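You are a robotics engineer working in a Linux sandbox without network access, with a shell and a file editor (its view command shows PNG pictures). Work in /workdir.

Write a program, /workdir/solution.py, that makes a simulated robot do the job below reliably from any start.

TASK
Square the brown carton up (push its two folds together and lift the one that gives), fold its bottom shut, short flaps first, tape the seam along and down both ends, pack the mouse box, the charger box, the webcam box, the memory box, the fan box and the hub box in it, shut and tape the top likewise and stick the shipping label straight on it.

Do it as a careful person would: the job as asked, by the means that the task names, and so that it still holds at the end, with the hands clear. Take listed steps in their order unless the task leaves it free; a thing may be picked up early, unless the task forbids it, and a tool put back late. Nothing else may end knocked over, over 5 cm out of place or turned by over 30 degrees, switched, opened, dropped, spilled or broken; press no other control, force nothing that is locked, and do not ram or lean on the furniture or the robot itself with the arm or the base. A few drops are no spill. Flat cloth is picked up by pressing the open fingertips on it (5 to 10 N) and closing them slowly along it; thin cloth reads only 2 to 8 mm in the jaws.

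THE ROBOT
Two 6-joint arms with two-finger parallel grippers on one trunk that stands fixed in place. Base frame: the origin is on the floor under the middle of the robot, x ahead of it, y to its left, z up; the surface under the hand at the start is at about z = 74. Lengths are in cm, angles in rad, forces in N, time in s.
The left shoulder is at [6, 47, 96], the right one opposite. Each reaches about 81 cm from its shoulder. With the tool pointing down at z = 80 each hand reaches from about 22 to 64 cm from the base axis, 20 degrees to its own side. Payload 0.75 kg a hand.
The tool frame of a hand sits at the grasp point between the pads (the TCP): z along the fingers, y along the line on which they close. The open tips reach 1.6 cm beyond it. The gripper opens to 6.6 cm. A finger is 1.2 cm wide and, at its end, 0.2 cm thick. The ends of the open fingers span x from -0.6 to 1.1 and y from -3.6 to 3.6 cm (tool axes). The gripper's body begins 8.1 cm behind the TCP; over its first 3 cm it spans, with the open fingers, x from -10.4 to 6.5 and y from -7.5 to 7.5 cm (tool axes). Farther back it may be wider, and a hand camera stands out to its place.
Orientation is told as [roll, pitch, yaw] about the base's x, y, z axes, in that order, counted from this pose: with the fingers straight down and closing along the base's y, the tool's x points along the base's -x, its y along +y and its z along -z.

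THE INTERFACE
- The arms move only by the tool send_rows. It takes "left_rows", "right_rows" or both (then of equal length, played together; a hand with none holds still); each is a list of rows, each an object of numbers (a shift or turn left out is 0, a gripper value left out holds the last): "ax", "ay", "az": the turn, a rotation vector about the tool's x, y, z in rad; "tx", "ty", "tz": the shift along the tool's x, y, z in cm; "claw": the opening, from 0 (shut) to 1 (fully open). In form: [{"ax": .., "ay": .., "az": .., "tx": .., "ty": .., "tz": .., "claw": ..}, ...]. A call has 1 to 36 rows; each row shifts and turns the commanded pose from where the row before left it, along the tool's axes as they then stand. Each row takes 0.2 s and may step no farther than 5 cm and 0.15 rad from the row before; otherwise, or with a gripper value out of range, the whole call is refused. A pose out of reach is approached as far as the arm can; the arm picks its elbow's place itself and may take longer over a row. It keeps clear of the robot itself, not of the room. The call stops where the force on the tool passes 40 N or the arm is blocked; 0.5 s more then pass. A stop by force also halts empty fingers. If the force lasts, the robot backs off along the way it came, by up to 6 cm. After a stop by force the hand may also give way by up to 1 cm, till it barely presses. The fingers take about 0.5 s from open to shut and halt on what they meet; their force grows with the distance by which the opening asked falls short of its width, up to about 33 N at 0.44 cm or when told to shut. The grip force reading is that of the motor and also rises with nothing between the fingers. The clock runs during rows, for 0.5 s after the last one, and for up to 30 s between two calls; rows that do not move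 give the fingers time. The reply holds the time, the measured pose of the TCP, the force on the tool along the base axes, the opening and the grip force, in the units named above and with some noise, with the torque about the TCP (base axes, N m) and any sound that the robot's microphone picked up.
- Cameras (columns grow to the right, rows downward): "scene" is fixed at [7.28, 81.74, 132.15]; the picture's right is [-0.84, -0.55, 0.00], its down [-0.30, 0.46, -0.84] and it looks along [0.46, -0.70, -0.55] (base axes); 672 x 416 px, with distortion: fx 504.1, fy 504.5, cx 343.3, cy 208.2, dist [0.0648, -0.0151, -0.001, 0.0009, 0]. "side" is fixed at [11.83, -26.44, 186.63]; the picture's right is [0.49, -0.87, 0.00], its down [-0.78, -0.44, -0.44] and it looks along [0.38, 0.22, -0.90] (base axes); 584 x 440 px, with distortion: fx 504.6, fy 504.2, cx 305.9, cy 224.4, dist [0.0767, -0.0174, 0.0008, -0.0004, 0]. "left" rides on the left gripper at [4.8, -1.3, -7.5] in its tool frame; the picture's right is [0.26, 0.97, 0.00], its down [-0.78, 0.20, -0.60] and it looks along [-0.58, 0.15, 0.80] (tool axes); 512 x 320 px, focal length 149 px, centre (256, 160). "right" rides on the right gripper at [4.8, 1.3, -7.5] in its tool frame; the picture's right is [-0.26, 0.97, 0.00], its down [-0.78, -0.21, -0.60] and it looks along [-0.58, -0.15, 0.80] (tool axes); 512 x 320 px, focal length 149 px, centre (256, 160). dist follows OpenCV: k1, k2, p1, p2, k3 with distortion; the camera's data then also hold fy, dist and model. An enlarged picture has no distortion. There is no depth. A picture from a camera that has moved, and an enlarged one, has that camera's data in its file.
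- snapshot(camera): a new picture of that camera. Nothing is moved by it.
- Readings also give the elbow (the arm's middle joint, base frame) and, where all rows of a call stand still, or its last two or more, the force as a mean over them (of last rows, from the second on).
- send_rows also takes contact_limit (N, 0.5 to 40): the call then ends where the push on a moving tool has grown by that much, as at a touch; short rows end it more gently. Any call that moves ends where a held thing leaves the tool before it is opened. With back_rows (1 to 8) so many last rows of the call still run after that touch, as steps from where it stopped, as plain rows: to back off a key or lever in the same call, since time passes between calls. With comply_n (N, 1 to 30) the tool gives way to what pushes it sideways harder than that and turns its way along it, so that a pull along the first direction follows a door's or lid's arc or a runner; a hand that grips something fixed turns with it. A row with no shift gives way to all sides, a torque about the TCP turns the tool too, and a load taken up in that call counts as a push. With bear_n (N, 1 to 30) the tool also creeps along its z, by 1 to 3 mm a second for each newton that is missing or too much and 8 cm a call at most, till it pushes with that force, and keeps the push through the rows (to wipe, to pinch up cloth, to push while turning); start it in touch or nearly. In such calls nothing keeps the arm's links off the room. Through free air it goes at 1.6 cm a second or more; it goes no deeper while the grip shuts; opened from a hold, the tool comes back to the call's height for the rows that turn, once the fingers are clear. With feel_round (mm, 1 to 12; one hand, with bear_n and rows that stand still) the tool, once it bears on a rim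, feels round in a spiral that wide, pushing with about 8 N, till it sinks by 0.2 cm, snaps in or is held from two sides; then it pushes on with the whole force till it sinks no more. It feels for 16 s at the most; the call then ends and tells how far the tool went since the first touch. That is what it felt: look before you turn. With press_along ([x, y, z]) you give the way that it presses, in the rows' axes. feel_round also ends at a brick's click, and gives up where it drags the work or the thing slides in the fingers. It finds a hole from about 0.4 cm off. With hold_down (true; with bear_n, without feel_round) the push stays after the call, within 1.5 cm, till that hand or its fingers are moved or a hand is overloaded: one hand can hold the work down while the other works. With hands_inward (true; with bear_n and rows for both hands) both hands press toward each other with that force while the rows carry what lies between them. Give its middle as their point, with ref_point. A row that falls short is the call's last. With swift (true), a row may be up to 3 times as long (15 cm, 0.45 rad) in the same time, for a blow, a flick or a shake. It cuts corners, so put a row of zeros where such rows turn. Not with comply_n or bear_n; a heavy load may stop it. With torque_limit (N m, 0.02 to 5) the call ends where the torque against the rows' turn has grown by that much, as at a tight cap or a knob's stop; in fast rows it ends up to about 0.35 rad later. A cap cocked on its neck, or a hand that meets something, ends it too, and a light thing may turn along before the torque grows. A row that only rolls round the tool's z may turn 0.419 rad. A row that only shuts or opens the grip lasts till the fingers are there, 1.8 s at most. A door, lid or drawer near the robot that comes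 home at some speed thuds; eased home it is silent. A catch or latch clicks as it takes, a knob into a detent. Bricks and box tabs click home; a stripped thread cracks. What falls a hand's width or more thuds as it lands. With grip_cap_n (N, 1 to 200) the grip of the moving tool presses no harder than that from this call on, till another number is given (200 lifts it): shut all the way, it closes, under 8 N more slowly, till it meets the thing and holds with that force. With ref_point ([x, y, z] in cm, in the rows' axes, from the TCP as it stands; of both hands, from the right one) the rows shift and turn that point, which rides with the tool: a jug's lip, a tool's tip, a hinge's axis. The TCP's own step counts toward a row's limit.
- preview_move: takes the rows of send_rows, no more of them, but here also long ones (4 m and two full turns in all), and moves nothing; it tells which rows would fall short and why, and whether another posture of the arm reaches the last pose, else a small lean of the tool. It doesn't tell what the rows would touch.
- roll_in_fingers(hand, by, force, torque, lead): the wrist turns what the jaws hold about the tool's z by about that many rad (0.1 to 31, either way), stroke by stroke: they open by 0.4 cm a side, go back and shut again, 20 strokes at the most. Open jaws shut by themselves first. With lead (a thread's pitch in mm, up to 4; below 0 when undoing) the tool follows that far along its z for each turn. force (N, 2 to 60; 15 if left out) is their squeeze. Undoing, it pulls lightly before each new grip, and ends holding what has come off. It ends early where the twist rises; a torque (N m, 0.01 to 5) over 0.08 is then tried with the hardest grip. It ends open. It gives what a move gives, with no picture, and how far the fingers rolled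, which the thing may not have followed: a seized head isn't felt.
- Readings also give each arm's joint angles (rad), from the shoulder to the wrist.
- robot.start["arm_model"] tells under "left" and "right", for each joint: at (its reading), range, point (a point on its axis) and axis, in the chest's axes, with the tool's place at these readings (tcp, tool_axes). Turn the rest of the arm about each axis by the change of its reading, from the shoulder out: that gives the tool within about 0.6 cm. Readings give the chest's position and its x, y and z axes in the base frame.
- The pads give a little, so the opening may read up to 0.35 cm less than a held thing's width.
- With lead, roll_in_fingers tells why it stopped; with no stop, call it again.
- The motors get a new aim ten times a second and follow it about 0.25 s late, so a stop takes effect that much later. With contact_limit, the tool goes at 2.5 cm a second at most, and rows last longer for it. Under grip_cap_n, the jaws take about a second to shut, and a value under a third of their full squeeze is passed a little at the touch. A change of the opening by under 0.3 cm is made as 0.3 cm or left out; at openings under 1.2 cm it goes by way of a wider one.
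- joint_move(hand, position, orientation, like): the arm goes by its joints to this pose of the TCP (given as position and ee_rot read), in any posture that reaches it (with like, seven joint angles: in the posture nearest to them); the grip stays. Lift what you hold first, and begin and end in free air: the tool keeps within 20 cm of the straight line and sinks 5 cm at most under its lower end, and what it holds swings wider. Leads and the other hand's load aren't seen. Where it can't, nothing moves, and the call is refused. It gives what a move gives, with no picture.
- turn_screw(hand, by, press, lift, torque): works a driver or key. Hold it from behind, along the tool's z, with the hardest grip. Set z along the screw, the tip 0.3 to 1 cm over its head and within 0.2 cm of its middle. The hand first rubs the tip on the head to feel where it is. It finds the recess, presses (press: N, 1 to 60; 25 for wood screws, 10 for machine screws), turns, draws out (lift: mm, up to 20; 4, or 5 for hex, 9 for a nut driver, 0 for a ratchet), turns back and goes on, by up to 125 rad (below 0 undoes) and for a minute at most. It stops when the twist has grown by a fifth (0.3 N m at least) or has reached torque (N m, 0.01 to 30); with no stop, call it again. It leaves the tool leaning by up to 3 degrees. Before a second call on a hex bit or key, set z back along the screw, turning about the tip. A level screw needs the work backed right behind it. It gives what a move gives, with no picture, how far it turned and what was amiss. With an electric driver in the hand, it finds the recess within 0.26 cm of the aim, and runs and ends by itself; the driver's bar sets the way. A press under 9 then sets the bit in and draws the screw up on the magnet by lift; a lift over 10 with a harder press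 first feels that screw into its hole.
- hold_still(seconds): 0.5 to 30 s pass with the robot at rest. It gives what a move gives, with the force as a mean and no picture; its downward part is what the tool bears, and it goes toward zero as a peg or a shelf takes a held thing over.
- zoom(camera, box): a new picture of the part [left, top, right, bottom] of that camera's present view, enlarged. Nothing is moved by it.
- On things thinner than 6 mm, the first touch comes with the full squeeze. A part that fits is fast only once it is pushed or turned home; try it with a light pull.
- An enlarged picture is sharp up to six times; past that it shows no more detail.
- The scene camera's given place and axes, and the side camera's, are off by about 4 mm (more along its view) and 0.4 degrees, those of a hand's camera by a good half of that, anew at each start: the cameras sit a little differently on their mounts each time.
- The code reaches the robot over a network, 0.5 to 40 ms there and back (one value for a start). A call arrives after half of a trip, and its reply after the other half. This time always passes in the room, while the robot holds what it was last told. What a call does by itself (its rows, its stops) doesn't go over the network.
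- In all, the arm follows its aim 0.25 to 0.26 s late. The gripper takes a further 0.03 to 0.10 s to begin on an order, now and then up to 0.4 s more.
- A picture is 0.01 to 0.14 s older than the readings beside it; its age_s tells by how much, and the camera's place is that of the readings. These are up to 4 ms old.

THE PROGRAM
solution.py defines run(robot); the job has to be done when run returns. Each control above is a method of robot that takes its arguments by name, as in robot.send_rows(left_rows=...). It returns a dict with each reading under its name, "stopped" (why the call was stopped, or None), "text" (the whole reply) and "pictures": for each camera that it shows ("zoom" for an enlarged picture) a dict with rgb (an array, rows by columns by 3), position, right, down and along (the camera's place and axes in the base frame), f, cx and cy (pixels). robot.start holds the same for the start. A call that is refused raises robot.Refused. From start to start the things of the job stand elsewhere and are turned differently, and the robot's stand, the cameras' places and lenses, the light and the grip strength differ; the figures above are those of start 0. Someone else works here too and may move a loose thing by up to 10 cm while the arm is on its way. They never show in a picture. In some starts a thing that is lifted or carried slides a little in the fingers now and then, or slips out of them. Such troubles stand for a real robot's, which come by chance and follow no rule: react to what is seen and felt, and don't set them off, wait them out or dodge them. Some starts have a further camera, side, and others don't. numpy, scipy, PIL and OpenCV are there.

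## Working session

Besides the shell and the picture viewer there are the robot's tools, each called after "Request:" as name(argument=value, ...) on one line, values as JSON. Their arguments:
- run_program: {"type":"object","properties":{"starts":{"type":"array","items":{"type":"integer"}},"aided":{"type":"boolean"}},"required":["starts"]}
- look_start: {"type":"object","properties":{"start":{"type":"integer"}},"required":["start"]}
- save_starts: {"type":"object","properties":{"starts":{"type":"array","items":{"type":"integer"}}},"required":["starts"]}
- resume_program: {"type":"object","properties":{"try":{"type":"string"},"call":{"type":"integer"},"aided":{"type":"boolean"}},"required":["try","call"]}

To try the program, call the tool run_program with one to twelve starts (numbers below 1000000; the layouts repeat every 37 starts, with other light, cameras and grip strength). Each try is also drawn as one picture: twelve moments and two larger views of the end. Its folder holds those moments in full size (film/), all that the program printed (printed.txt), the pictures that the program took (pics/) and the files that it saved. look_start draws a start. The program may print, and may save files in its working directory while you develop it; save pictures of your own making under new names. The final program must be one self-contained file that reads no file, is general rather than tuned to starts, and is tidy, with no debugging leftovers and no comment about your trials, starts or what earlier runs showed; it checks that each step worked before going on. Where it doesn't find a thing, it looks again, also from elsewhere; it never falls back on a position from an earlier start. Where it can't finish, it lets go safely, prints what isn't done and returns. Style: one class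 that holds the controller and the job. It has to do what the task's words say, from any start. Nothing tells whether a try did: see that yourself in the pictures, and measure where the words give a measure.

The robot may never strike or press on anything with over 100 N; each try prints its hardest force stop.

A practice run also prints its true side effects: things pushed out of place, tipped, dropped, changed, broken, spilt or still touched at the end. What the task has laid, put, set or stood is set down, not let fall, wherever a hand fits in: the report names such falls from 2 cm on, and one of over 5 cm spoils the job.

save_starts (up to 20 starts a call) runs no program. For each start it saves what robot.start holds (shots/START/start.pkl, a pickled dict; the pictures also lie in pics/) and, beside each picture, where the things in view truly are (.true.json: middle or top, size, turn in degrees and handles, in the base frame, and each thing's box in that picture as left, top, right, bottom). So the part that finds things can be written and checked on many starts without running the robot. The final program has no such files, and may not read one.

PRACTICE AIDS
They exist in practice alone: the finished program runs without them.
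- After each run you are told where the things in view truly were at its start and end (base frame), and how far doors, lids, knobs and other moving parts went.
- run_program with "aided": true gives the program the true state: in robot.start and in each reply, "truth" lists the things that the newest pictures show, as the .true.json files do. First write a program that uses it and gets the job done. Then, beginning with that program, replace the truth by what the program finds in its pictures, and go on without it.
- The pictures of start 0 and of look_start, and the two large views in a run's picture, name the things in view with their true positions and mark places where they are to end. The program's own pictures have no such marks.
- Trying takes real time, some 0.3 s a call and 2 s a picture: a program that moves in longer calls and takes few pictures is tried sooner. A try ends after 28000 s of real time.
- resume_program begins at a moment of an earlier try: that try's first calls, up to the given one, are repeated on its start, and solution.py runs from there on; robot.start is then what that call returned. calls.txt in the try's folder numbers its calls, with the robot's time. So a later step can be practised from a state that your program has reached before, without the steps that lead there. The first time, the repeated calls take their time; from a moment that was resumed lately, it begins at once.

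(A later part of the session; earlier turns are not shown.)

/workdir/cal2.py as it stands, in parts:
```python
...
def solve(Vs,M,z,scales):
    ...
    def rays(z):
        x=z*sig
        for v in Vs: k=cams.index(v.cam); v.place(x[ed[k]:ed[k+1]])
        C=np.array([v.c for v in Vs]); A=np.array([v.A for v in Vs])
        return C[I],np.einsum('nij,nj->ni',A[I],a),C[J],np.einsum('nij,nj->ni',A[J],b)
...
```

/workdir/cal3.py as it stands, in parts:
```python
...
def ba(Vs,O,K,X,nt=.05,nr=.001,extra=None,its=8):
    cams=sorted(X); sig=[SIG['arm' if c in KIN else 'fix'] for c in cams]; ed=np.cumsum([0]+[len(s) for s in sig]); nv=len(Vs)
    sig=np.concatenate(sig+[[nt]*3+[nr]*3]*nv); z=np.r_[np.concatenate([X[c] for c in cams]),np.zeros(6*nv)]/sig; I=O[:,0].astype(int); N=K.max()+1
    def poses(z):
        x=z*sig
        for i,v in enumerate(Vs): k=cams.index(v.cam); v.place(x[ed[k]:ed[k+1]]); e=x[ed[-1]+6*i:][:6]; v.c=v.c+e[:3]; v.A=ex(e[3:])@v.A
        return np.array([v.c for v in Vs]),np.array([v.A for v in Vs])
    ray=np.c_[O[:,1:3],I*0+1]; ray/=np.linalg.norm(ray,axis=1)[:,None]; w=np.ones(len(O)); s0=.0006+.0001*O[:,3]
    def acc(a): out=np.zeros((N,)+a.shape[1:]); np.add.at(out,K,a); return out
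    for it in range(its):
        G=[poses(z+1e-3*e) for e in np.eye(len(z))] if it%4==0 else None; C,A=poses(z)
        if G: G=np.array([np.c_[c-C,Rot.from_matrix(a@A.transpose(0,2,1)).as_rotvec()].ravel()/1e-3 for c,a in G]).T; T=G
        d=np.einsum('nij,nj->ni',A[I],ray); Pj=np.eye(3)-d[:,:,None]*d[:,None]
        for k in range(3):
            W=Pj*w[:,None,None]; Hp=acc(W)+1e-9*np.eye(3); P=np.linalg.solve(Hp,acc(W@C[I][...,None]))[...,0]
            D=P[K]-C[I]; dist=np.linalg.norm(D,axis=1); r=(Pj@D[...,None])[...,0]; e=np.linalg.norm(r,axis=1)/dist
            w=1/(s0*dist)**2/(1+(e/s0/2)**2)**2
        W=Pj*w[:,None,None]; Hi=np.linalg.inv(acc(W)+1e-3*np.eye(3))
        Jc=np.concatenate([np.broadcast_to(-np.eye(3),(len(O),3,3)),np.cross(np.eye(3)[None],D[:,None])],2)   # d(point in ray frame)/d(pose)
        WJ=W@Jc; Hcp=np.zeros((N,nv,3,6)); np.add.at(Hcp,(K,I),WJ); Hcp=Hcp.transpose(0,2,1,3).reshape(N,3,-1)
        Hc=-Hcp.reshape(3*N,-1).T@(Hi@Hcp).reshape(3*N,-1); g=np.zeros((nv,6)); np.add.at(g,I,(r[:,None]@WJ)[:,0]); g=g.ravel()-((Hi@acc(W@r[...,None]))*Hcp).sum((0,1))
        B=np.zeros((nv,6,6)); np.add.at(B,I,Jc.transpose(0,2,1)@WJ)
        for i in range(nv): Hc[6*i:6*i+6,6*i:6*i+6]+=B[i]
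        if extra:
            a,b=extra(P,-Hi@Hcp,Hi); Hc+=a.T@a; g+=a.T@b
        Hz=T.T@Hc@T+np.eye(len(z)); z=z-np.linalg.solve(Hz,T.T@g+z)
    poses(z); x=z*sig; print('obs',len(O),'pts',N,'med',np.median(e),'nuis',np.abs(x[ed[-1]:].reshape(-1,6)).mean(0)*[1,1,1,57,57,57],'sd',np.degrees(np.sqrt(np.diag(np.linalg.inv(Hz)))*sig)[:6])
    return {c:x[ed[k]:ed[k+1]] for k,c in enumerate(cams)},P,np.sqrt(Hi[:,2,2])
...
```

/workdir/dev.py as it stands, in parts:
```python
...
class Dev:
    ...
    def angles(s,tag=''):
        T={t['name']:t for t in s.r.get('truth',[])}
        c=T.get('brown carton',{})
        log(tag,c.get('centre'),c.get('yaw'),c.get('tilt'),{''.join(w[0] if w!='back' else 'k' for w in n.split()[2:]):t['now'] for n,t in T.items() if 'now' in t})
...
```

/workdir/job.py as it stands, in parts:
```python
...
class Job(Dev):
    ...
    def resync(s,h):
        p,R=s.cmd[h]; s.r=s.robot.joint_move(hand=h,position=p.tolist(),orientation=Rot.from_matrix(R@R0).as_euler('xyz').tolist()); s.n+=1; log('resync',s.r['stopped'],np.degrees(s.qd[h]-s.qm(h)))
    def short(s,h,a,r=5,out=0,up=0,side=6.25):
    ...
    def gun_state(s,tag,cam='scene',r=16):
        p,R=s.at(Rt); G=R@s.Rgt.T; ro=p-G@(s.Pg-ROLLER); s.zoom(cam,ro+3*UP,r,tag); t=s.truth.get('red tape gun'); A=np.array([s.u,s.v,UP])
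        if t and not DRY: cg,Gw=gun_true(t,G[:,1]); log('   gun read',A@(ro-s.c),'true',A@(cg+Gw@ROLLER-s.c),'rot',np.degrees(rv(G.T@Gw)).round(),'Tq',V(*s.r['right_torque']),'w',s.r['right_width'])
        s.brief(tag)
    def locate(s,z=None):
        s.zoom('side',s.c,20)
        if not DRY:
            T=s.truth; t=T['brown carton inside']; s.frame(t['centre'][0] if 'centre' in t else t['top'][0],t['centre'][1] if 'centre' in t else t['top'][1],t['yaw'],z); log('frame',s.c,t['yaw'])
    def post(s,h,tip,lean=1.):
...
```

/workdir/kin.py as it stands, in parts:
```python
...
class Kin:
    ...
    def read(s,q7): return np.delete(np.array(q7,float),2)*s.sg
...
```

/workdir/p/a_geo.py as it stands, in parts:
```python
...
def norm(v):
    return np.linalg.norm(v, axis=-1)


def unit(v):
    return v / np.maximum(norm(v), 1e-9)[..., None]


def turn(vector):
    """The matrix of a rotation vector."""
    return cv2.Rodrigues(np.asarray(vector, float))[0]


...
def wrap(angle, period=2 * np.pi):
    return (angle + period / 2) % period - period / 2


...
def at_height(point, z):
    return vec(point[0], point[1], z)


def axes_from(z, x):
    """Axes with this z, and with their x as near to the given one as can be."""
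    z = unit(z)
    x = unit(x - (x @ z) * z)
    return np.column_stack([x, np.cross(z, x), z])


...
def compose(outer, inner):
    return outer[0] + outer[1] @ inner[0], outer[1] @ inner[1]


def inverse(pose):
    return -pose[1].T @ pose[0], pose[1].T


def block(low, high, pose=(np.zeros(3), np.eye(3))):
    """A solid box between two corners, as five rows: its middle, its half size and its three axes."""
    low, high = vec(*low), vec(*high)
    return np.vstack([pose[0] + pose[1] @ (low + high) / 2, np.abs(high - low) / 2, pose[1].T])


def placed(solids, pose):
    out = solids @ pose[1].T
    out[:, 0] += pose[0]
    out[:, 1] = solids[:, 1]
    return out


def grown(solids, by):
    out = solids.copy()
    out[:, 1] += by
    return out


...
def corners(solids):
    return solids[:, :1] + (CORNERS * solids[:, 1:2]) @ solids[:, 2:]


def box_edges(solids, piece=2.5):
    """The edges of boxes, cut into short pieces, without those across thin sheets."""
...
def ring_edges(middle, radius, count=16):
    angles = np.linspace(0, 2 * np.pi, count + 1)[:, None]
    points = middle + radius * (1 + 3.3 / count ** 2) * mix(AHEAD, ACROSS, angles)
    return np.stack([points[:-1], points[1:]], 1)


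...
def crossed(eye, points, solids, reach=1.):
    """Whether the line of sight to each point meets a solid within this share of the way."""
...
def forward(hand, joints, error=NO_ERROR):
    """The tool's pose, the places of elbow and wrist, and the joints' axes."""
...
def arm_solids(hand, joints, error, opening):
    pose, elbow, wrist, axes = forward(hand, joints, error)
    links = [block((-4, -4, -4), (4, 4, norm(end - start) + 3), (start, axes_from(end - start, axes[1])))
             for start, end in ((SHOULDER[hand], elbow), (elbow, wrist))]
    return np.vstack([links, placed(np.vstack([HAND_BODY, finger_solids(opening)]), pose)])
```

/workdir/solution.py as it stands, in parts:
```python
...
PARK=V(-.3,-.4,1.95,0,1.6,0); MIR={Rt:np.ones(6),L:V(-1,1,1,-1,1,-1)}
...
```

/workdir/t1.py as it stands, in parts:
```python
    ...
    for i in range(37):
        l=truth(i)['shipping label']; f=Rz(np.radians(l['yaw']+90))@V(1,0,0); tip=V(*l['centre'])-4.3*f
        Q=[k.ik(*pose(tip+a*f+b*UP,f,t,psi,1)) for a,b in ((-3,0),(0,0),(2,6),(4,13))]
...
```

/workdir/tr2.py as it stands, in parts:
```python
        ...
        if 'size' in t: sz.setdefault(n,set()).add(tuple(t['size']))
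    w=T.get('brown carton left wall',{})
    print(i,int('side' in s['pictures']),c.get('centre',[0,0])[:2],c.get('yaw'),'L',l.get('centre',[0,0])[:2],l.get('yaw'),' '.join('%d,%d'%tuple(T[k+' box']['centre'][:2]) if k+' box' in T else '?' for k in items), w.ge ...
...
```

View /workdir/v/m.png

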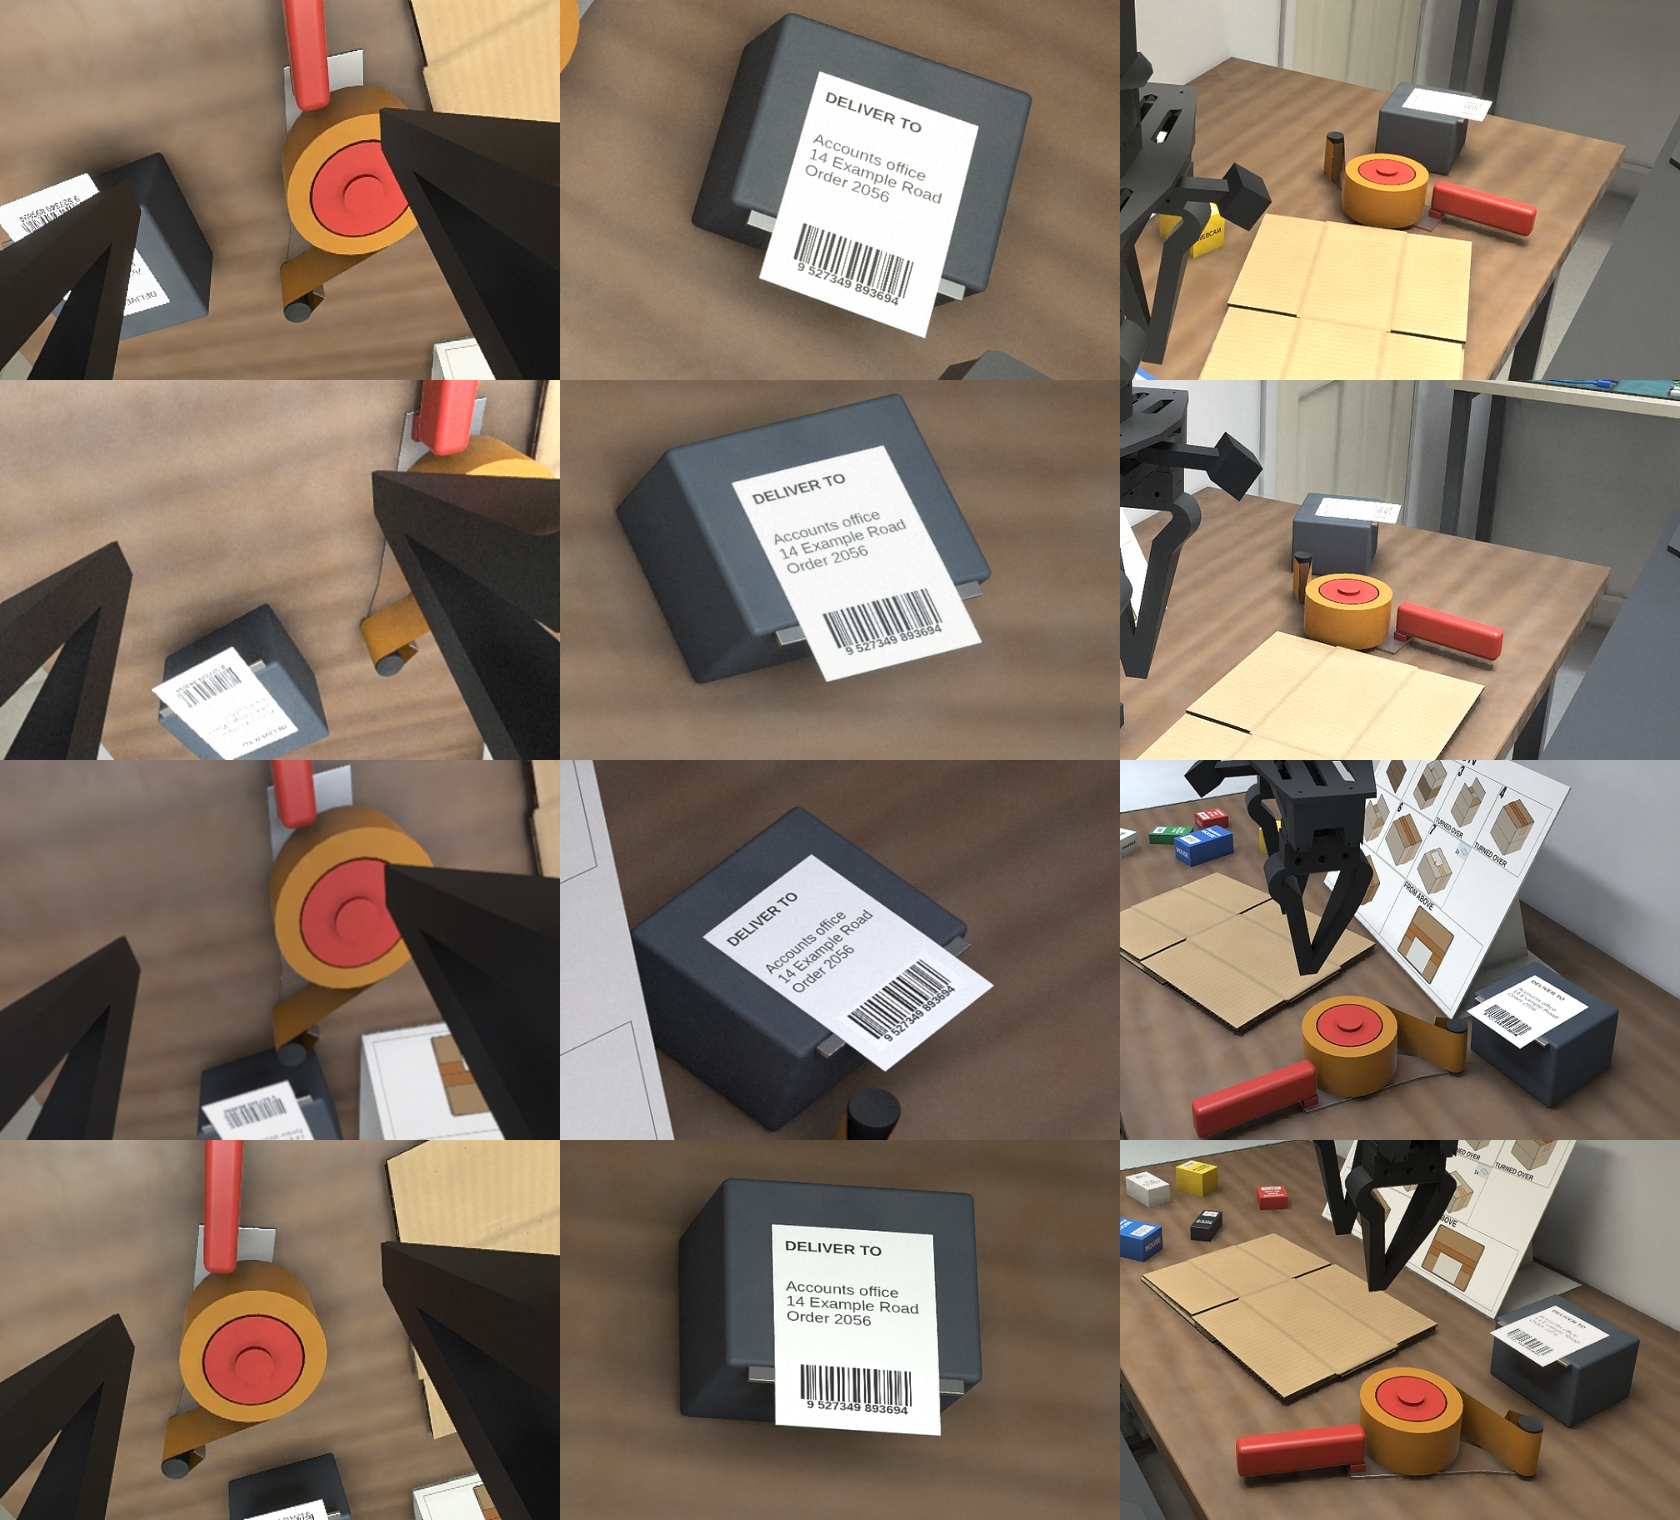

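```bash
cd /workdir; cat > p/b_things.py <<'E'
# ---------------------------------------------------------------- the things
# A thing has a kind, a pose and, if it is the carton, the angles of its shear and of its upper
# flaps (far, near, left, right: 0 is upright, a quarter turn is shut).

BOXES = {'hub': vec(7.4, 3.6, 2.4), 'fan': vec(5.6, 5.4, 2.4), 'memory': vec(8, 4.2, 2),
         'webcam': vec(7, 5, 4.6), 'mouse': vec(9.6, 5.6, 3.8), 'charger': vec(9, 4.8, 3.4)}
HALF_LENGTH, HALF_WIDTH, CARD, FLAP = 11., 8., .3, 8.1
SHORT_HINGE, LONG_HINGE, LID = 4.7, 5.1, 5.35
SQUARE = np.pi / 2
LABEL = vec(11.4, 7.6, .02)
ROLL, ROLLER, GUN_GRIP = vec(3.6, .85, 0), vec(14.15, -5.05, 0), vec(-4.8, -1.7, 0)
REST_HEIGHT = {'lying': 0., 'tube': 13.1, 'crate': 5.2, 'gun': 2.9, 'feeder': 7.5}


def thing(kind, place, yaw=0., angles=(), axes=None):
    return SimpleNamespace(kind=kind, pose=(vec(*place), turn(UP * yaw) if axes is None else axes), angles=vec(*angles))


def carton_solids(angles, lower):
    """Walls and flaps round the carton's middle: x along the long walls, z along the tube."""
    across = mix(ACROSS, AHEAD, angles[0])
    walls = ((HALF_LENGTH * AHEAD, across, HALF_WIDTH, SHORT_HINGE), (-HALF_LENGTH * AHEAD, -across, HALF_WIDTH, SHORT_HINGE),
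             (HALF_WIDTH * across, -AHEAD, HALF_LENGTH, LONG_HINGE), (-HALF_WIDTH * across, AHEAD, HALF_LENGTH, LONG_HINGE))
    solids = []
    for (middle, along, half, hinge), upper in zip(walls, angles[1:]):
        out = np.cross(along, UP)
        solids.append(block((0, -half, -hinge), (CARD, half, hinge), (middle, axes_from(UP, out))))
        for up, angle in ((UP, upper), (-UP, lower)):
            pose = middle + CARD / 2 * out + hinge * up, axes_from(mix(up, -out, angle), mix(out, up, angle))
            solids.append(block((-CARD / 2, .2 - half, 0), (CARD / 2, half - .2, FLAP), pose))
    return np.array(solids)


def drum(middle, radius, half):
    return [block((-.96 * radius, -.27 * radius, -half), (.96 * radius, .27 * radius, half), (middle, turn(UP * angle)))
            for angle in np.arange(6) * np.pi / 6]


def shape(kind, angles):
    """A thing's solids and edges in its own axes, and those of the solids that have its colour."""
    if kind == 'gun':
        handle = np.array([block((-15.3, -2.65, -1.55), (-2.6, -.75, 1.55))])
        painted = np.vstack([handle, drum(ROLL, 5.4, 2.4)])
        rings = (ROLL + 2.4 * UP, 5.4), (ROLL - 2.4 * UP, 5.4), (ROLL + 2.45 * UP, 3.8), (ROLLER + 2.7 * UP, 1.1, 8)
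        edges = np.vstack([box_edges(handle)] + [ring_edges(*ring) for ring in rings])
        return np.vstack([painted, drum(ROLLER, 1.2, 2.7)[::2]]), edges, painted
    if kind == 'feeder':
        solids = np.array([block(-LABEL / 2, LABEL / 2), block((-3.3, -5.95, -7.5), (8.4, 5.95, -.1))])
        return solids, box_edges(solids), solids[:1]
    if kind == 'label':
        solids = np.array([block(-LABEL / 2, LABEL / 2)])
    elif kind in BOXES:
        solids = np.array([block(-BOXES[kind] / 2, BOXES[kind] / 2)])
    else:
        solids = carton_solids(angles, SQUARE if kind == 'crate' else 0)
    if kind == 'lying':
        middle = HALF_WIDTH * mix(UP, AHEAD, angles[0]) + (CARD + .05) * UP
        solids = placed(solids, (middle, turn(AHEAD * SQUARE)))
    return solids, box_edges(solids, 2.5 if len(solids) == 1 else 4), solids


def solids_of(item):
    return placed(shape(item.kind, item.angles)[0], item.pose)


def nudged(item, by):
    """The thing shifted and turned along its own axes, with its angles changed."""
    place, axes = compose(item.pose, (by[:3], turn(by[3:6])))
    return thing(item.kind, place, angles=item.angles + by[6:], axes=axes)


E
cat > p/c_see.py <<'E'
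# ---------------------------------------------------------------- seeing

def view_of(camera, picture, joints, hidden):
    """A picture without distortion, with the solids that may hide things in it."""
    u, _, vt = np.linalg.svd(np.column_stack([picture['right'], picture['down'], picture['along']]))
    return SimpleNamespace(camera=camera, joints=joints, rgb=picture['rgb'], told=(vec(*picture['position']), u @ vt),
                           focal=picture['f'], middle=vec(picture['cx'], picture['cy']), hidden=hidden, pose=None,
                           size=vec(*picture['rgb'].shape[1::-1]), shades=np.log(picture['rgb'].astype('f4') + 30))


def camera_pose(view, error):
    """Where the camera truly stood, given the error of its arm or of its mount."""
    if view.joints is None:
        return view.told[0] + error[:3], turn(error[3:]) @ view.told[1]
    place, axes = compose(inverse(forward(view.camera, view.joints)[0]), view.told)
    return compose(forward(view.camera, view.joints, error)[0], (place + error[12:15], turn(error[15:]) @ axes))


def project(view, points):
    local = (points - view.pose[0]) @ view.pose[1]
    return local[..., :2] / np.maximum(local[..., 2:], 1e-3) * view.focal + view.middle


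def within(view, pixels):
    return ((pixels > 1) & (pixels < view.size - 2)).all(-1)


def sample(image, pixels, outside=0):
    flat = pixels.reshape(-1, pixels.shape[-2], 2).clip(-999, 9999).astype('f4')
    values = cv2.remap(image, flat, None, cv2.INTER_LINEAR, borderValue=outside)
    return values.reshape(pixels.shape[:-1] + image.shape[2:])


def shadow(view, solids):
    """The pixels that the solids cover."""
    mask = np.zeros(view.rgb.shape[:2], 'u1')
    for ends in corners(solids):
        points = np.linspace(*ends[BOX_EDGES.T], 12).reshape(-1, 3)
        points = points[(points - view.pose[0]) @ view.pose[1][:, 2] > 1]
        if len(points) > 2:
            cv2.fillConvexPoly(mask, cv2.convexHull(project(view, points).astype('i4')), 1)
    return mask > 0


def hue_and_saturation(rgb):
    hsv = cv2.cvtColor(rgb, cv2.COLOR_RGB2HSV)
    return wrap(hsv[..., 0] - 90, 360) + 90, hsv[..., 1], hsv[..., 2]


def between(values, low, high, soft):
    return np.clip(np.minimum(values - low, high - values) / soft + .5, 0, 1)


WOOD = vec(.5, .37, .28)
COLOURS = {'hub': ((-99, 299), (-1, .45), (-1, .3)), 'fan': ((-22, 11), (.5, 2), (.2, 9)),
           'memory': ((85, 175), (.3, 2), (.1, 9)), 'webcam': ((40, 70), (.55, 2), (.3, 9)),
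           'mouse': ((190, 250), (.4, 2), (.15, 9)), 'white': ((-99, 299), (-1, .2), (.5, 9)),
           'card': ((29, 48), (.28, .68), (.2, 9)), 'gun': ((-22, 46), (.64, 2), (.2, 9))}
COLOUR_OF = {'charger': 'white', 'feeder': 'white', 'label': 'white', 'lying': 'card', 'tube': 'card', 'crate': 'card'}


def likeness(view, kind):
    """For each pixel, from 0 to 1, how well it has the colour of this kind of thing."""
    channels = hue_and_saturation(cv2.GaussianBlur(view.rgb.astype('f4'), (0, 0), 1) * (WOOD / view.wood).astype('f4'))
    ranges = COLOURS[COLOUR_OF.get(kind, kind)]
    return np.prod([between(c, *r, soft) for c, r, soft in zip(channels, ranges, (6, .1, .1))], 0).astype('f4')


def search(item, views, others, shifts, turns, count=3):
    """The poses, among these level shifts and turns, in which the thing's outline best fits its colour."""
    solids, edges, painted = shape(item.kind, item.angles)
    edges = edges[::max(1, len(edges) // 120)]
    score, seen = np.zeros((2, len(turns), len(shifts)))
    for view in views:
        blind = shadow(view, view.hidden)
        known = shadow(view, others) if len(others) else blind
        colour = np.where(blind, 0, np.where(known, 0, 2 * likeness(view, item.kind) - 1))
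        image = np.dstack([colour, ~blind]).astype('f4')
        for i, angle in enumerate(turns):
            pose = item.pose[0], turn(UP * angle) @ item.pose[1]
            ends = edges @ pose[1].T + pose[0]
            aside = .55 * unit(np.cross(ends[:, 1] - ends[:, 0], ends[:, 0] - view.pose[0]))
            points = np.vstack([ends.mean(1) + aside, ends.mean(1) - aside])
            inside = crossed(view.pose[0], points, placed(painted, pose), 9)
            rim = np.tile(inside[:len(ends)] != inside[len(ends):], 2)
            if rim.any():
                values = sample(image, project(view, points[rim] + shifts[:, None]))
                score[i] += values[..., 0] @ (2. * inside[rim] - 1) / rim.sum()
                seen[i] += values[..., 1].mean(1)
    score /= seen + .3
    found = []
    for _ in range(count):
        i, j = np.unravel_index(score.argmax(), score.shape)
        found.append(thing(item.kind, item.pose[0] + shifts[j], 0, item.angles, turn(UP * turns[i]) @ item.pose[1]))
        found[-1].colour = score[i, j]
        score[np.ix_(np.abs(turns - turns[i]) < .5, norm(shifts - shifts[j]) < 2.5)] = -1
    return found


def world_edges(item):
    return shape(item.kind, item.angles)[1] @ item.pose[1].T + item.pose[0]


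def edge_marks(view, ends, solids, reach):
    """Across each edge that is in sight: where, in cm from it, the picture has edges, and how clear they are."""
    eye = view.pose[0]
    probes = np.linspace(ends[:, 0], ends[:, 1], 7, axis=1)[:, 1:-1]
    pixels = project(view, probes)
    scale = view.focal / np.maximum((ends.mean(1) - eye) @ view.pose[1][:, 2], 1)
    along = (pixels[:, -1] - pixels[:, 0])
    index = np.flatnonzero(within(view, pixels).all(1) & (norm(along) > np.maximum(2.5, .3 * scale)))
    points = probes[index, ::2].reshape(-1, 3)
    covered = crossed(eye, points, grown(solids, -np.minimum(.04, solids[:, 1] / 2)), 1 - .1 / norm(points - eye))
    index = index[~(covered | crossed(eye, points, view.hidden)).reshape(-1, 3).any(1)]
    if not len(index):
        return None
    normal, scale = unit(along[index]) @ [[0, 1], [-1, 0]], scale[index]
    step = np.maximum(reach / 14, .6 / scale)
    offsets = np.arange(-16, 17) * step[:, None]
    grid = pixels[index, :, None] + (normal * scale[:, None])[:, None, None] * offsets[:, None, :, None]
    profile = sample(view.shades, grid.clip(0, view.size - 1)).mean(1)
    contrast = norm(profile[:, 2:] - profile[:, :-2])
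    before, peak, after = contrast[:, :-2], contrast[:, 1:-1], contrast[:, 2:]
    fine = .5 * (after - before) / np.maximum(2 * peak - before - after, 1e-6)
    clear = ((peak > before) & (peak >= after)) * peak ** 2 / (peak ** 2 + .07 ** 2)
    return SimpleNamespace(view=view, index=index, pixels=project(view, ends[index].mean(1)), normal=normal / scale[:, None],
                           offsets=offsets[:, 2:-2] + fine.clip(-.5, .5) * step[:, None], clear=clear,
                           noise=np.hypot(.07, .5 / scale))


def edge_shifts(marks, ends):
    return np.concatenate([((project(m.view, ends[m.index].mean(1)) - m.pixels) * m.normal).sum(1) for m in marks])


def fit(item, views, others, freedom, reaches=(1., .5)):
    """The thing, moved within its freedom till its edges lie on those of the pictures.

    Its quality is the share of the edges in sight that were found, its doubt the uncertainty that is left.
    """
    free = np.flatnonzero(freedom)
    basis = np.diag(freedom)[free]
    moved, best = np.zeros(len(free)), item
    for reach in reaches:
        ends, solids = world_edges(best), np.vstack([solids_of(best), others])
        marks = [m for m in (edge_marks(view, ends, solids, reach) for view in views) if m]
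        if not marks:
            return SimpleNamespace(**{**vars(item), 'quality': 0., 'doubt': freedom + 9, 'marks': []})
        slopes = np.column_stack([edge_shifts(marks, world_edges(nudged(item, moved @ basis + 1e-3 * b))) / 1e-3 for b in basis])
        offsets, clear, noise = (np.concatenate([getattr(m, key) for m in marks]) for key in ('offsets', 'clear', 'noise'))
        step = np.zeros(len(free))
        for width in np.r_[np.geomspace(reach / 2.5, .04, 8), .04, .04]:
            spread = np.hypot(width, noise)
            chance = clear * np.exp(-.5 * ((offsets - (slopes @ step)[:, None]) / spread[:, None]) ** 2)
            total = chance.sum(1)
            target, weight = (chance * offsets).sum(1) / (total + 1e-9), total / (total + .15) / spread ** 2
            normal = slopes.T @ (slopes * weight[:, None]) + np.eye(len(free))
            step = np.linalg.solve(normal, slopes.T @ (weight * target) - moved)
        moved += step
        best = nudged(item, moved @ basis)
    best.quality = np.average(np.minimum(total / .6, 1), weights=1 / noise)
    best.doubt = np.zeros(len(freedom))
    best.doubt[free] = freedom[free] * np.sqrt(np.diag(np.linalg.inv(normal)))
    best.marks = marks, target, weight
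    return best


# ---------------------------------------------------------------- calibration

CALIBRATION_POSTURES = np.array([PARK, (-.18, .11, 2.12, 1.65, 1.09, 1.41), (1.04, .9, .57, -.32, 2.02, .35),
                                 (.92, -.7, 2.8, -1.78, .63, -.44), (1.11, .8, .62, -.9, 1.55, -2.23),
                                 (.08, .31, 1.61, .48, 1.46, -1.15), (1.38, .47, 1.72, 1.66, -1.16, 1.22)])
ARM_SPREAD = np.r_[np.radians([1, 1, 1, 4, 3, 4]), .5, .5, .2, np.radians([.4] * 3), [.2] * 3, np.radians([.23] * 3)]
MOUNT_SPREAD = np.r_[[.4] * 3, np.radians([.4] * 3)]
SLOPE = mix(UP, AHEAD, np.radians(30))
FEATURE_PLANES = ((vec(70, 35, TABLE) + 36 * SLOPE, -SLOPE, (70, 38), 9), (vec(75, 60, 76), -AHEAD, (120, 55), 7))


def features(view, corner, down, size, scale):
    """Features of the picture as it falls on a plane: their places on it, rays, descriptors and sizes."""
    plane = np.array([-ACROSS, down]) / scale
    pixels = project(view, corner + np.dstack(np.meshgrid(*(np.arange(n * scale) for n in size))) @ plane)
    image = sample(cv2.cvtColor(view.rgb, cv2.COLOR_RGB2GRAY), pixels)
    sift = cv2.SIFT_create(1500, contrastThreshold=.02, enable_precise_upscale=True)
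    mask = cv2.erode(within(view, pixels).astype('u1'), np.ones((9, 9), 'u1'))
    points = list({point.pt: point for point in sift.detect(image, mask)}.values())
    if len(points) < 6:
        return None
    for point in points:
        point.angle = 0
    points, descriptors = sift.compute(image, points)
    places = corner + np.array([point.pt for point in points]) @ plane
    return (places, unit((places - view.pose[0]) @ view.pose[1]),
            np.sqrt(descriptors / descriptors.sum(1, keepdims=True)), np.log([point.size for point in points]))


def matched_rays(views):
    """Rays of two views that meet the same feature: rows of both views' numbers and both rays."""
    rows = []
    for plane in FEATURE_PLANES:
        found = [(i, f) for i, f in enumerate(features(view, *plane) for view in views) if f]
        for (i, a), (j, b) in itertools.combinations(found, 2):
            cost = 2 - 2 * a[2] @ b[2].T
            cost[(norm(a[0][:, None] - b[0]) > 10) | (np.abs(a[3][:, None] - b[3]) > .5)] = 9
            partner, two = cost.argmin(1), np.partition(cost, 1, axis=1)[:, :2]
            good = (cost.argmin(0)[partner] == np.arange(len(cost))) & (two[:, 0] < .6 * np.minimum(two[:, 1], .5))
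            if good.sum() >= 6:
                rows.append(np.c_[np.tile([i, j], (good.sum(), 1)), a[1][good], b[1][partner[good]]])
    return np.vstack(rows) if rows else np.zeros((0, 8))


def ray_misses(views, rays):
    """The angle by which the rays of each pair pass each other."""
    eyes, axes = (np.array(part) for part in zip(*(view.pose for view in views)))
    i, j = rays[:, :2].astype(int).T
    first, second = np.einsum('nij,nj->ni', axes[i], rays[:, 2:5]), np.einsum('nij,nj->ni', axes[j], rays[:, 5:])
    a, b = np.cross(eyes[j] - eyes[i], first), np.cross(eyes[j] - eyes[i], second)
    return (a * second).sum(1) / (np.hypot(norm(a), norm(b)) + 1e-3)


def adjust(views, errors, rays, widths, fitted=()):
    """The errors of arms and mounts that make the rays meet and the edges of things on the table fit."""
    spread = {c: ARM_SPREAD if c in HANDS else MOUNT_SPREAD for c in errors}
    bounds = np.cumsum([len(s) for s in spread.values()])
    state = np.concatenate([errors[c] / spread[c] for c in errors] + [np.zeros(3 * len(fitted))])
    edge_weight = [item.marks[2] / 2 for item in fitted]

    def misses(state):
        *parts, moves = np.split(state, bounds)
        errors.update({c: part * spread[c] for c, part in zip(errors, parts)})
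        for view in views:
            view.pose = camera_pose(view, errors[view.camera])
        out = [ray_misses(views, rays)]
        for item, (x, y, yaw) in zip(fitted, moves.reshape(-1, 3)):
            ends = world_edges(nudged(item, np.r_[x, y, 0, 0, 0, yaw / 5, 0 * item.angles]))
            out.append(edge_shifts(item.marks[0], ends) - item.marks[1])
        return np.concatenate(out)

    for width in widths:
        miss = misses(state)
        slopes = np.column_stack([(misses(state + 1e-4 * e) - miss) / 1e-4 for e in np.eye(len(state))])
        step = 0 * state
        for _ in range(5):
            rest = (miss + slopes @ step)[:len(rays)]
            weight = np.concatenate([1 / (1 + (rest / width) ** 2) ** 2 / (2 * width) ** 2] + edge_weight)
            step = -np.linalg.solve(slopes.T @ (slopes * weight[:, None]) + np.eye(len(state)), slopes.T @ (weight * miss) + state)
        state = state + step
    return (np.abs(misses(state)[:len(rays)]) < .004).sum()


E
cat > off.py <<'E'
"""offline helpers: load parts, captured views"""
import pickle,sys,time,glob
exec(''.join(open(f).read() for f in sorted(glob.glob('/workdir/p/[abc]_*.py'))))
np.set_printoptions(precision=2,suppress=True,linewidth=170)
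STARTS=[0,1,2,3,4,7,15,19,23,29,33,36]
def load(st):
    o,t,T=pickle.load(open(f'/workdir/runs/068_start{st}/cal.pkl','rb'))
    def mk(c,Q,p): v=view_of(c,p,Q.get(c),None); v.Q=Q; v.pose=v.told; return v
    return [mk(*a) for a in o],[mk(*a) for a in t],T
def hide(views,E):
    for v in views:
        v.pose=camera_pose(v,E[v.camera]); v.hidden=np.vstack([PLATFORM]+[grown(arm_solids(h,v.Q[h],E[h],6.6),.3) for h in HANDS])
def true_things(T):
    out={}
    for n in BOXES:
        t=T[n+' box']; out[n]=thing(n,t['centre'],np.radians(t['yaw']+90*(t['size'][1]>t['size'][0])))
    if 'red tape gun' in T: t=T['red tape gun']; out['gun']=thing('gun',t['centre'],np.radians(t['yaw']))
    t=T['shipping label']; out['feeder']=thing('feeder',t['centre'],np.radians(t['yaw']+90))
    y=np.radians(T['brown carton inside']['yaw']); c=vec(*T['brown carton left wall']['centre'])+3*mix(AHEAD,ACROSS,y)
    out['carton']=thing('lying',at_height(T.get('brown carton',{'centre':c})['centre'],74),y,(np.radians(88),0,0,0,0))
    return out
def draw(v,items,w=None,hidden=False):
    im=v.rgb[...,::-1].copy()
    if hidden: im[shadow(v,v.hidden)]//=2
    for it in items:
        e=world_edges(it); m=edge_marks(v,e,solids_of(it),.5)
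        if m:
            for a,b in project(v,e[m.index]): cv2.line(im,tuple((a*16).astype(int).tolist()),tuple((b*16).astype(int).tolist()),(255,0,255),1,cv2.LINE_AA,4)
    return cv2.resize(im,(w,int(w*.7)),interpolation=cv2.INTER_AREA) if w else im
def sheet(ims,cols):
    while len(ims)%cols: ims.append(ims[0]*0)
    cv2.imwrite('/workdir/v/m.png',np.vstack([np.hstack(ims[i:i+cols]) for i in range(0,len(ims),cols)]))
E
cat > t_cal.py <<'E'
from off import *
for st in STARTS:
    V,Ts,T=load(st); t0=time.time(); rays=matched_rays(V); t1=time.time()
    E={c:np.zeros(18 if c in HANDS else 6) for c in sorted({v.camera for v in V})}
    n=adjust(V,E,rays,[.08,.04,.02,.01,.005,.003]); hide(V,E)
    print(st,len(rays),n,'%.1f %.1f'%(t1-t0,time.time()-t1),np.degrees(E['left'][:6]),np.degrees(E['right'][:6]),[int((rays[:,:2]==i).sum()) for i in range(len(V))])
    pickle.dump((E,rays),open(f'st/E{st}.pkl','wb'))
E
python3 t_cal.py
```

```text
0 11493 9565 5.9 1.3 [ 0.33 -0.05 -0.29 -1.06  1.04  0.26] [ 0.16  0.2  -0.05 -0.86 -0.01 -1.74] [630, 857, 327, 531, 1570, 108, 297, 1738, 663, 1970, 1894, 556, 2418, 40, 2173, 540, 2227, 1544, 661, 2242]
1 12338 10656 4.9 1.3 [ 0.15 -0.27 -0.44 -0.95 -0.23 -2.86] [-0.31 -0.22  0.25  1.15  0.42 -2.94] [954, 2554, 2227, 582, 1899, 129, 272, 1313, 665, 1365, 1435, 584, 1800, 62, 2170, 251, 2220, 1275, 827, 2092]
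2 9167 7459 5.0 1.1 [-0.94  0.02 -0.17  3.71  0.67 -1.8 ] [-0.25  0.34  0.08  2.05 -2.53 -2.17] [782, 991, 331, 569, 1186, 191, 104, 1380, 793, 1967, 1586, 419, 1733, 33, 1083, 435, 1162, 1452, 515, 1622]
3 8776 7558 4.4 1.1 [-1.   -0.38 -0.48  2.97  2.18  0.74] [-0.57 -0.35  0.07  1.43  0.78  5.89] [1590, 1689, 437, 301, 777, 54, 134, 1116, 580, 1548, 1501, 323, 1408, 6, 1274, 205, 1518, 1122, 411, 1558]
4 11092 9134 5.3 1.1 [-0.38 -0.16  0.1   4.12  1.39  1.18] [-1.51 -0.32  0.07  4.65 -0.41 -1.46] [1030, 1880, 412, 393, 958, 162, 62, 1326, 603, 1835, 1893, 468, 2420, 51, 1967, 385, 2162, 1464, 503, 2210]
7 6256 5231 3.8 1.0 [-0.51 -0.22 -0.23  2.17  0.6   1.03] [-0.05 -0.25  0.26  0.42 -0.07 -2.46] [547, 1212, 1152, 312, 816, 300, 80, 458, 357, 561, 1021, 216, 1336, 6, 620, 199, 969, 945, 298, 1107]
15 16405 13931 7.0 1.8 [ 0.4   0.14 -0.22 -0.66 -0.15 -0.49] [ 0.08 -0.17 -0.24 -0.12  0.18  1.14] [1056, 2866, 2609, 387, 1296, 236, 189, 1841, 750, 2478, 2092, 1028, 2834, 31, 2776, 797, 3036, 2408, 1023, 3077]
19 15054 12038 6.6 1.8 [-0.08 -1.24  0.29  0.58  0.35 -2.48] [ 0.32 -0.87  0.52 -0.78 -1.07 -1.87] [1482, 2344, 642, 681, 1761, 183, 154, 2525, 1124, 2760, 2122, 848, 3016, 64, 1786, 654, 1898, 2404, 944, 2716]
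23 12703 10878 5.6 1.6 [-1.26 -0.14 -0.03  5.37  0.86 -3.18] [-0.69 -1.    0.48  2.25  1.61 -0.32] [1079, 2581, 2070, 425, 1173, 78, 35, 1444, 774, 1952, 2022, 444, 2555, 27, 1931, 319, 1879, 1784, 663, 2171]
29 11898 10371 6.2 1.6 [ 0.03  0.3  -0.09 -1.24 -1.08 -1.53] [ 0.61 -0.59 -0.09 -2.87  1.39  2.67] [1141, 1688, 337, 324, 1051, 51, 238, 1871, 792, 2181, 1941, 755, 2641, 0, 2064, 378, 2053, 1630, 288, 2372]
33 12661 10412 4.9 1.1 [-0.34 -1.3   0.61  1.37 -1.72  3.88] [-0.74 -1.27 -0.23  0.72  2.32 -0.64] [495, 1859, 1453, 388, 1034, 80, 195, 1699, 878, 1974, 1980, 658, 2667, 17, 2120, 340, 2280, 1877, 759, 2569]
36 13003 11107 4.9 1.3 [-0.06 -0.12 -0.06  0.65  0.58 -0.48] [-0.5  -0.51 -0.32  1.99 -0.6  -0.9 ] [1106, 1643, 1423, 603, 1277, 228, 145, 1889, 812, 2270, 1809, 746, 2574, 23, 2129, 318, 2208, 1683, 848, 2272]
```

```bash
cd /workdir; cat > t_col.py <<'E'
from off import *
G=np.array([(x,y,74.) for x in range(32,68,2) for y in range(-60,62,2)])
import collections; D=collections.defaultdict(list)
for st in STARTS:
    V,Ts,T=load(st); E,rays=pickle.load(open(f'st/E{st}.pkl','rb')); hide(V+Ts,E); I=true_things(T); S={n:solids_of(i) for n,i in I.items()}; A=np.vstack(list(S.values()))
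    W={}; s=f'{st}: '
    for v in V:
        px=project(v,G); ok=within(v,px)&~crossed(v.pose[0],G,v.hidden); W.setdefault(v.camera,[]).append(sample(v.rgb,px[None])[0][ok])
        ok&=~crossed(v.pose[0],G,grown(A,1)); s+=' %s%d'%(v.camera[1],np.median(sample(v.rgb,px[None])[0][ok][:,0])) if ok.any() else ' -'
    W={c:np.median(np.vstack(w),0) for c,w in W.items()}
    if st<5: print(s,{c:w.astype(int).tolist() for c,w in W.items()})
    for v in V:
        hsv=np.dstack(hue_and_saturation(v.rgb.astype('f4')*(WOOD/W[v.camera]).astype('f4'))); hid=shadow(v,grown(v.hidden,1))
        for n in list(I)+['table']:
            if n=='table': px=project(v,G); ok=within(v,px)&~crossed(v.pose[0],G,grown(np.vstack([A,v.hidden]),1)); x=sample(hsv,px[None])[0][ok]
            else:
                m=shadow(v,grown(placed(shape(I[n].kind,I[n].angles)[2],I[n].pose),-.5 if n not in('carton','feeder') else np.array([0,-.7,-.7]) if n=='carton' else np.array([-.7,-.7,0])))&~hid&~shadow(v,np.vstack([grown(S[k],.5) for k in S if k!=n and k!='carton'])); x=hsv[m]
            if len(x)>50: D[n].append(np.percentile(x,[30,50,70],axis=0))
for n,x in D.items():
    x=np.array(x); print('%8s'%n,len(x),*[f'{c} '+str(np.r_[np.percentile(x[:,0,i],[1,10]),np.median(x[:,1,i]),np.percentile(x[:,2,i],[90,99])]) for i,c in enumerate('HSV')])
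E
python3 t_col.py
```

```text
0:  c172 c179 c175 i137 i145 i174 e114 e139 e128 e146 e135 e149 e146 i160 i155 i157 i155 i138 i154 i160 {'scene': [186, 148, 112], 'side': [155, 130, 104], 'left': [145, 119, 94], 'right': [164, 133, 105]}
1:  c156 c157 c154 i144 i146 i147 e163 e162 e159 e156 e138 e171 e161 i156 i153 i157 i147 i142 i149 i161 {'scene': [160, 124, 95], 'side': [150, 122, 98], 'left': [167, 131, 100], 'right': [164, 126, 96]}
2:  c143 c136 c174 i168 i134 i176 e160 e158 e170 e156 e147 e159 e178 i199 i160 i185 i169 i134 i170 i161 {'scene': [163, 128, 106], 'side': [176, 150, 128], 'left': [175, 143, 118], 'right': [184, 150, 121]}
3:  c130 c130 c149 i143 i116 i137 e127 e122 e127 e143 e123 e151 e123 i157 i162 i153 i156 i135 i158 i149 {'scene': [140, 117, 97], 'side': [145, 126, 110], 'left': [144, 119, 98], 'right': [167, 138, 109]}
4:  c158 c148 c191 i137 i137 i176 e197 e161 e138 e168 e130 e162 e142 i180 i138 i174 i142 i118 i178 i139 {'scene': [170, 139, 111], 'side': [169, 148, 125], 'left': [167, 136, 109], 'right': [180, 145, 111]}
     hub 39 H [-9.72  6.92 19.74 27.16 29.73] S [0.07 0.08 0.15 0.28 0.38] V [0.11 0.13 0.19 0.53 0.85]
     fan 40 H [ 5.29  5.48  6.6  10.58 12.14] S [0.41 0.44 0.71 0.76 0.77] V [0.36 0.37 0.67 0.83 0.86]
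  memory 36 H [ 84.64  93.21 120.49 129.4  131.54] S [0.16 0.23 0.41 0.5  0.51] V [0.2  0.22 0.47 0.61 0.64]
 charger 36 H [ 0.   15.32 24.78 29.5  34.42] S [0.06 0.07 0.2  0.29 0.29] V [0.38 0.4  0.77 0.86 0.92]
     gun 51 H [ 4.07  4.85  7.44 29.24 30.12] S [0.61 0.67 0.75 0.8  0.81] V [0.3  0.35 0.5  0.79 0.83]
  carton 72 H [28.23 28.72 30.08 34.6  42.1 ] S [0.33 0.4  0.46 0.5  0.51] V [0.58 0.65 0.74 0.81 0.86]
   table 183 H [20.81 22.66 24.29 25.63 28.59] S [0.18 0.35 0.44 0.47 0.48] V [0.37 0.41 0.48 0.56 0.77]
   mouse 41 H [ 28.52 191.5  216.74 222.35 224.25] S [0.12 0.19 0.47 0.62 0.63] V [0.21 0.25 0.57 0.7  0.76]
  webcam 40 H [27.64 38.55 40.93 48.54 50.91] S [0.25 0.57 0.75 0.81 0.81] V [0.41 0.44 0.66 0.85 0.9 ]
  feeder 27 H [-28.41  11.52  22.44  31.46  36.33] S [0.03 0.08 0.15 0.23 0.24] V [0.69 0.76 0.82 0.89 0.94]
```

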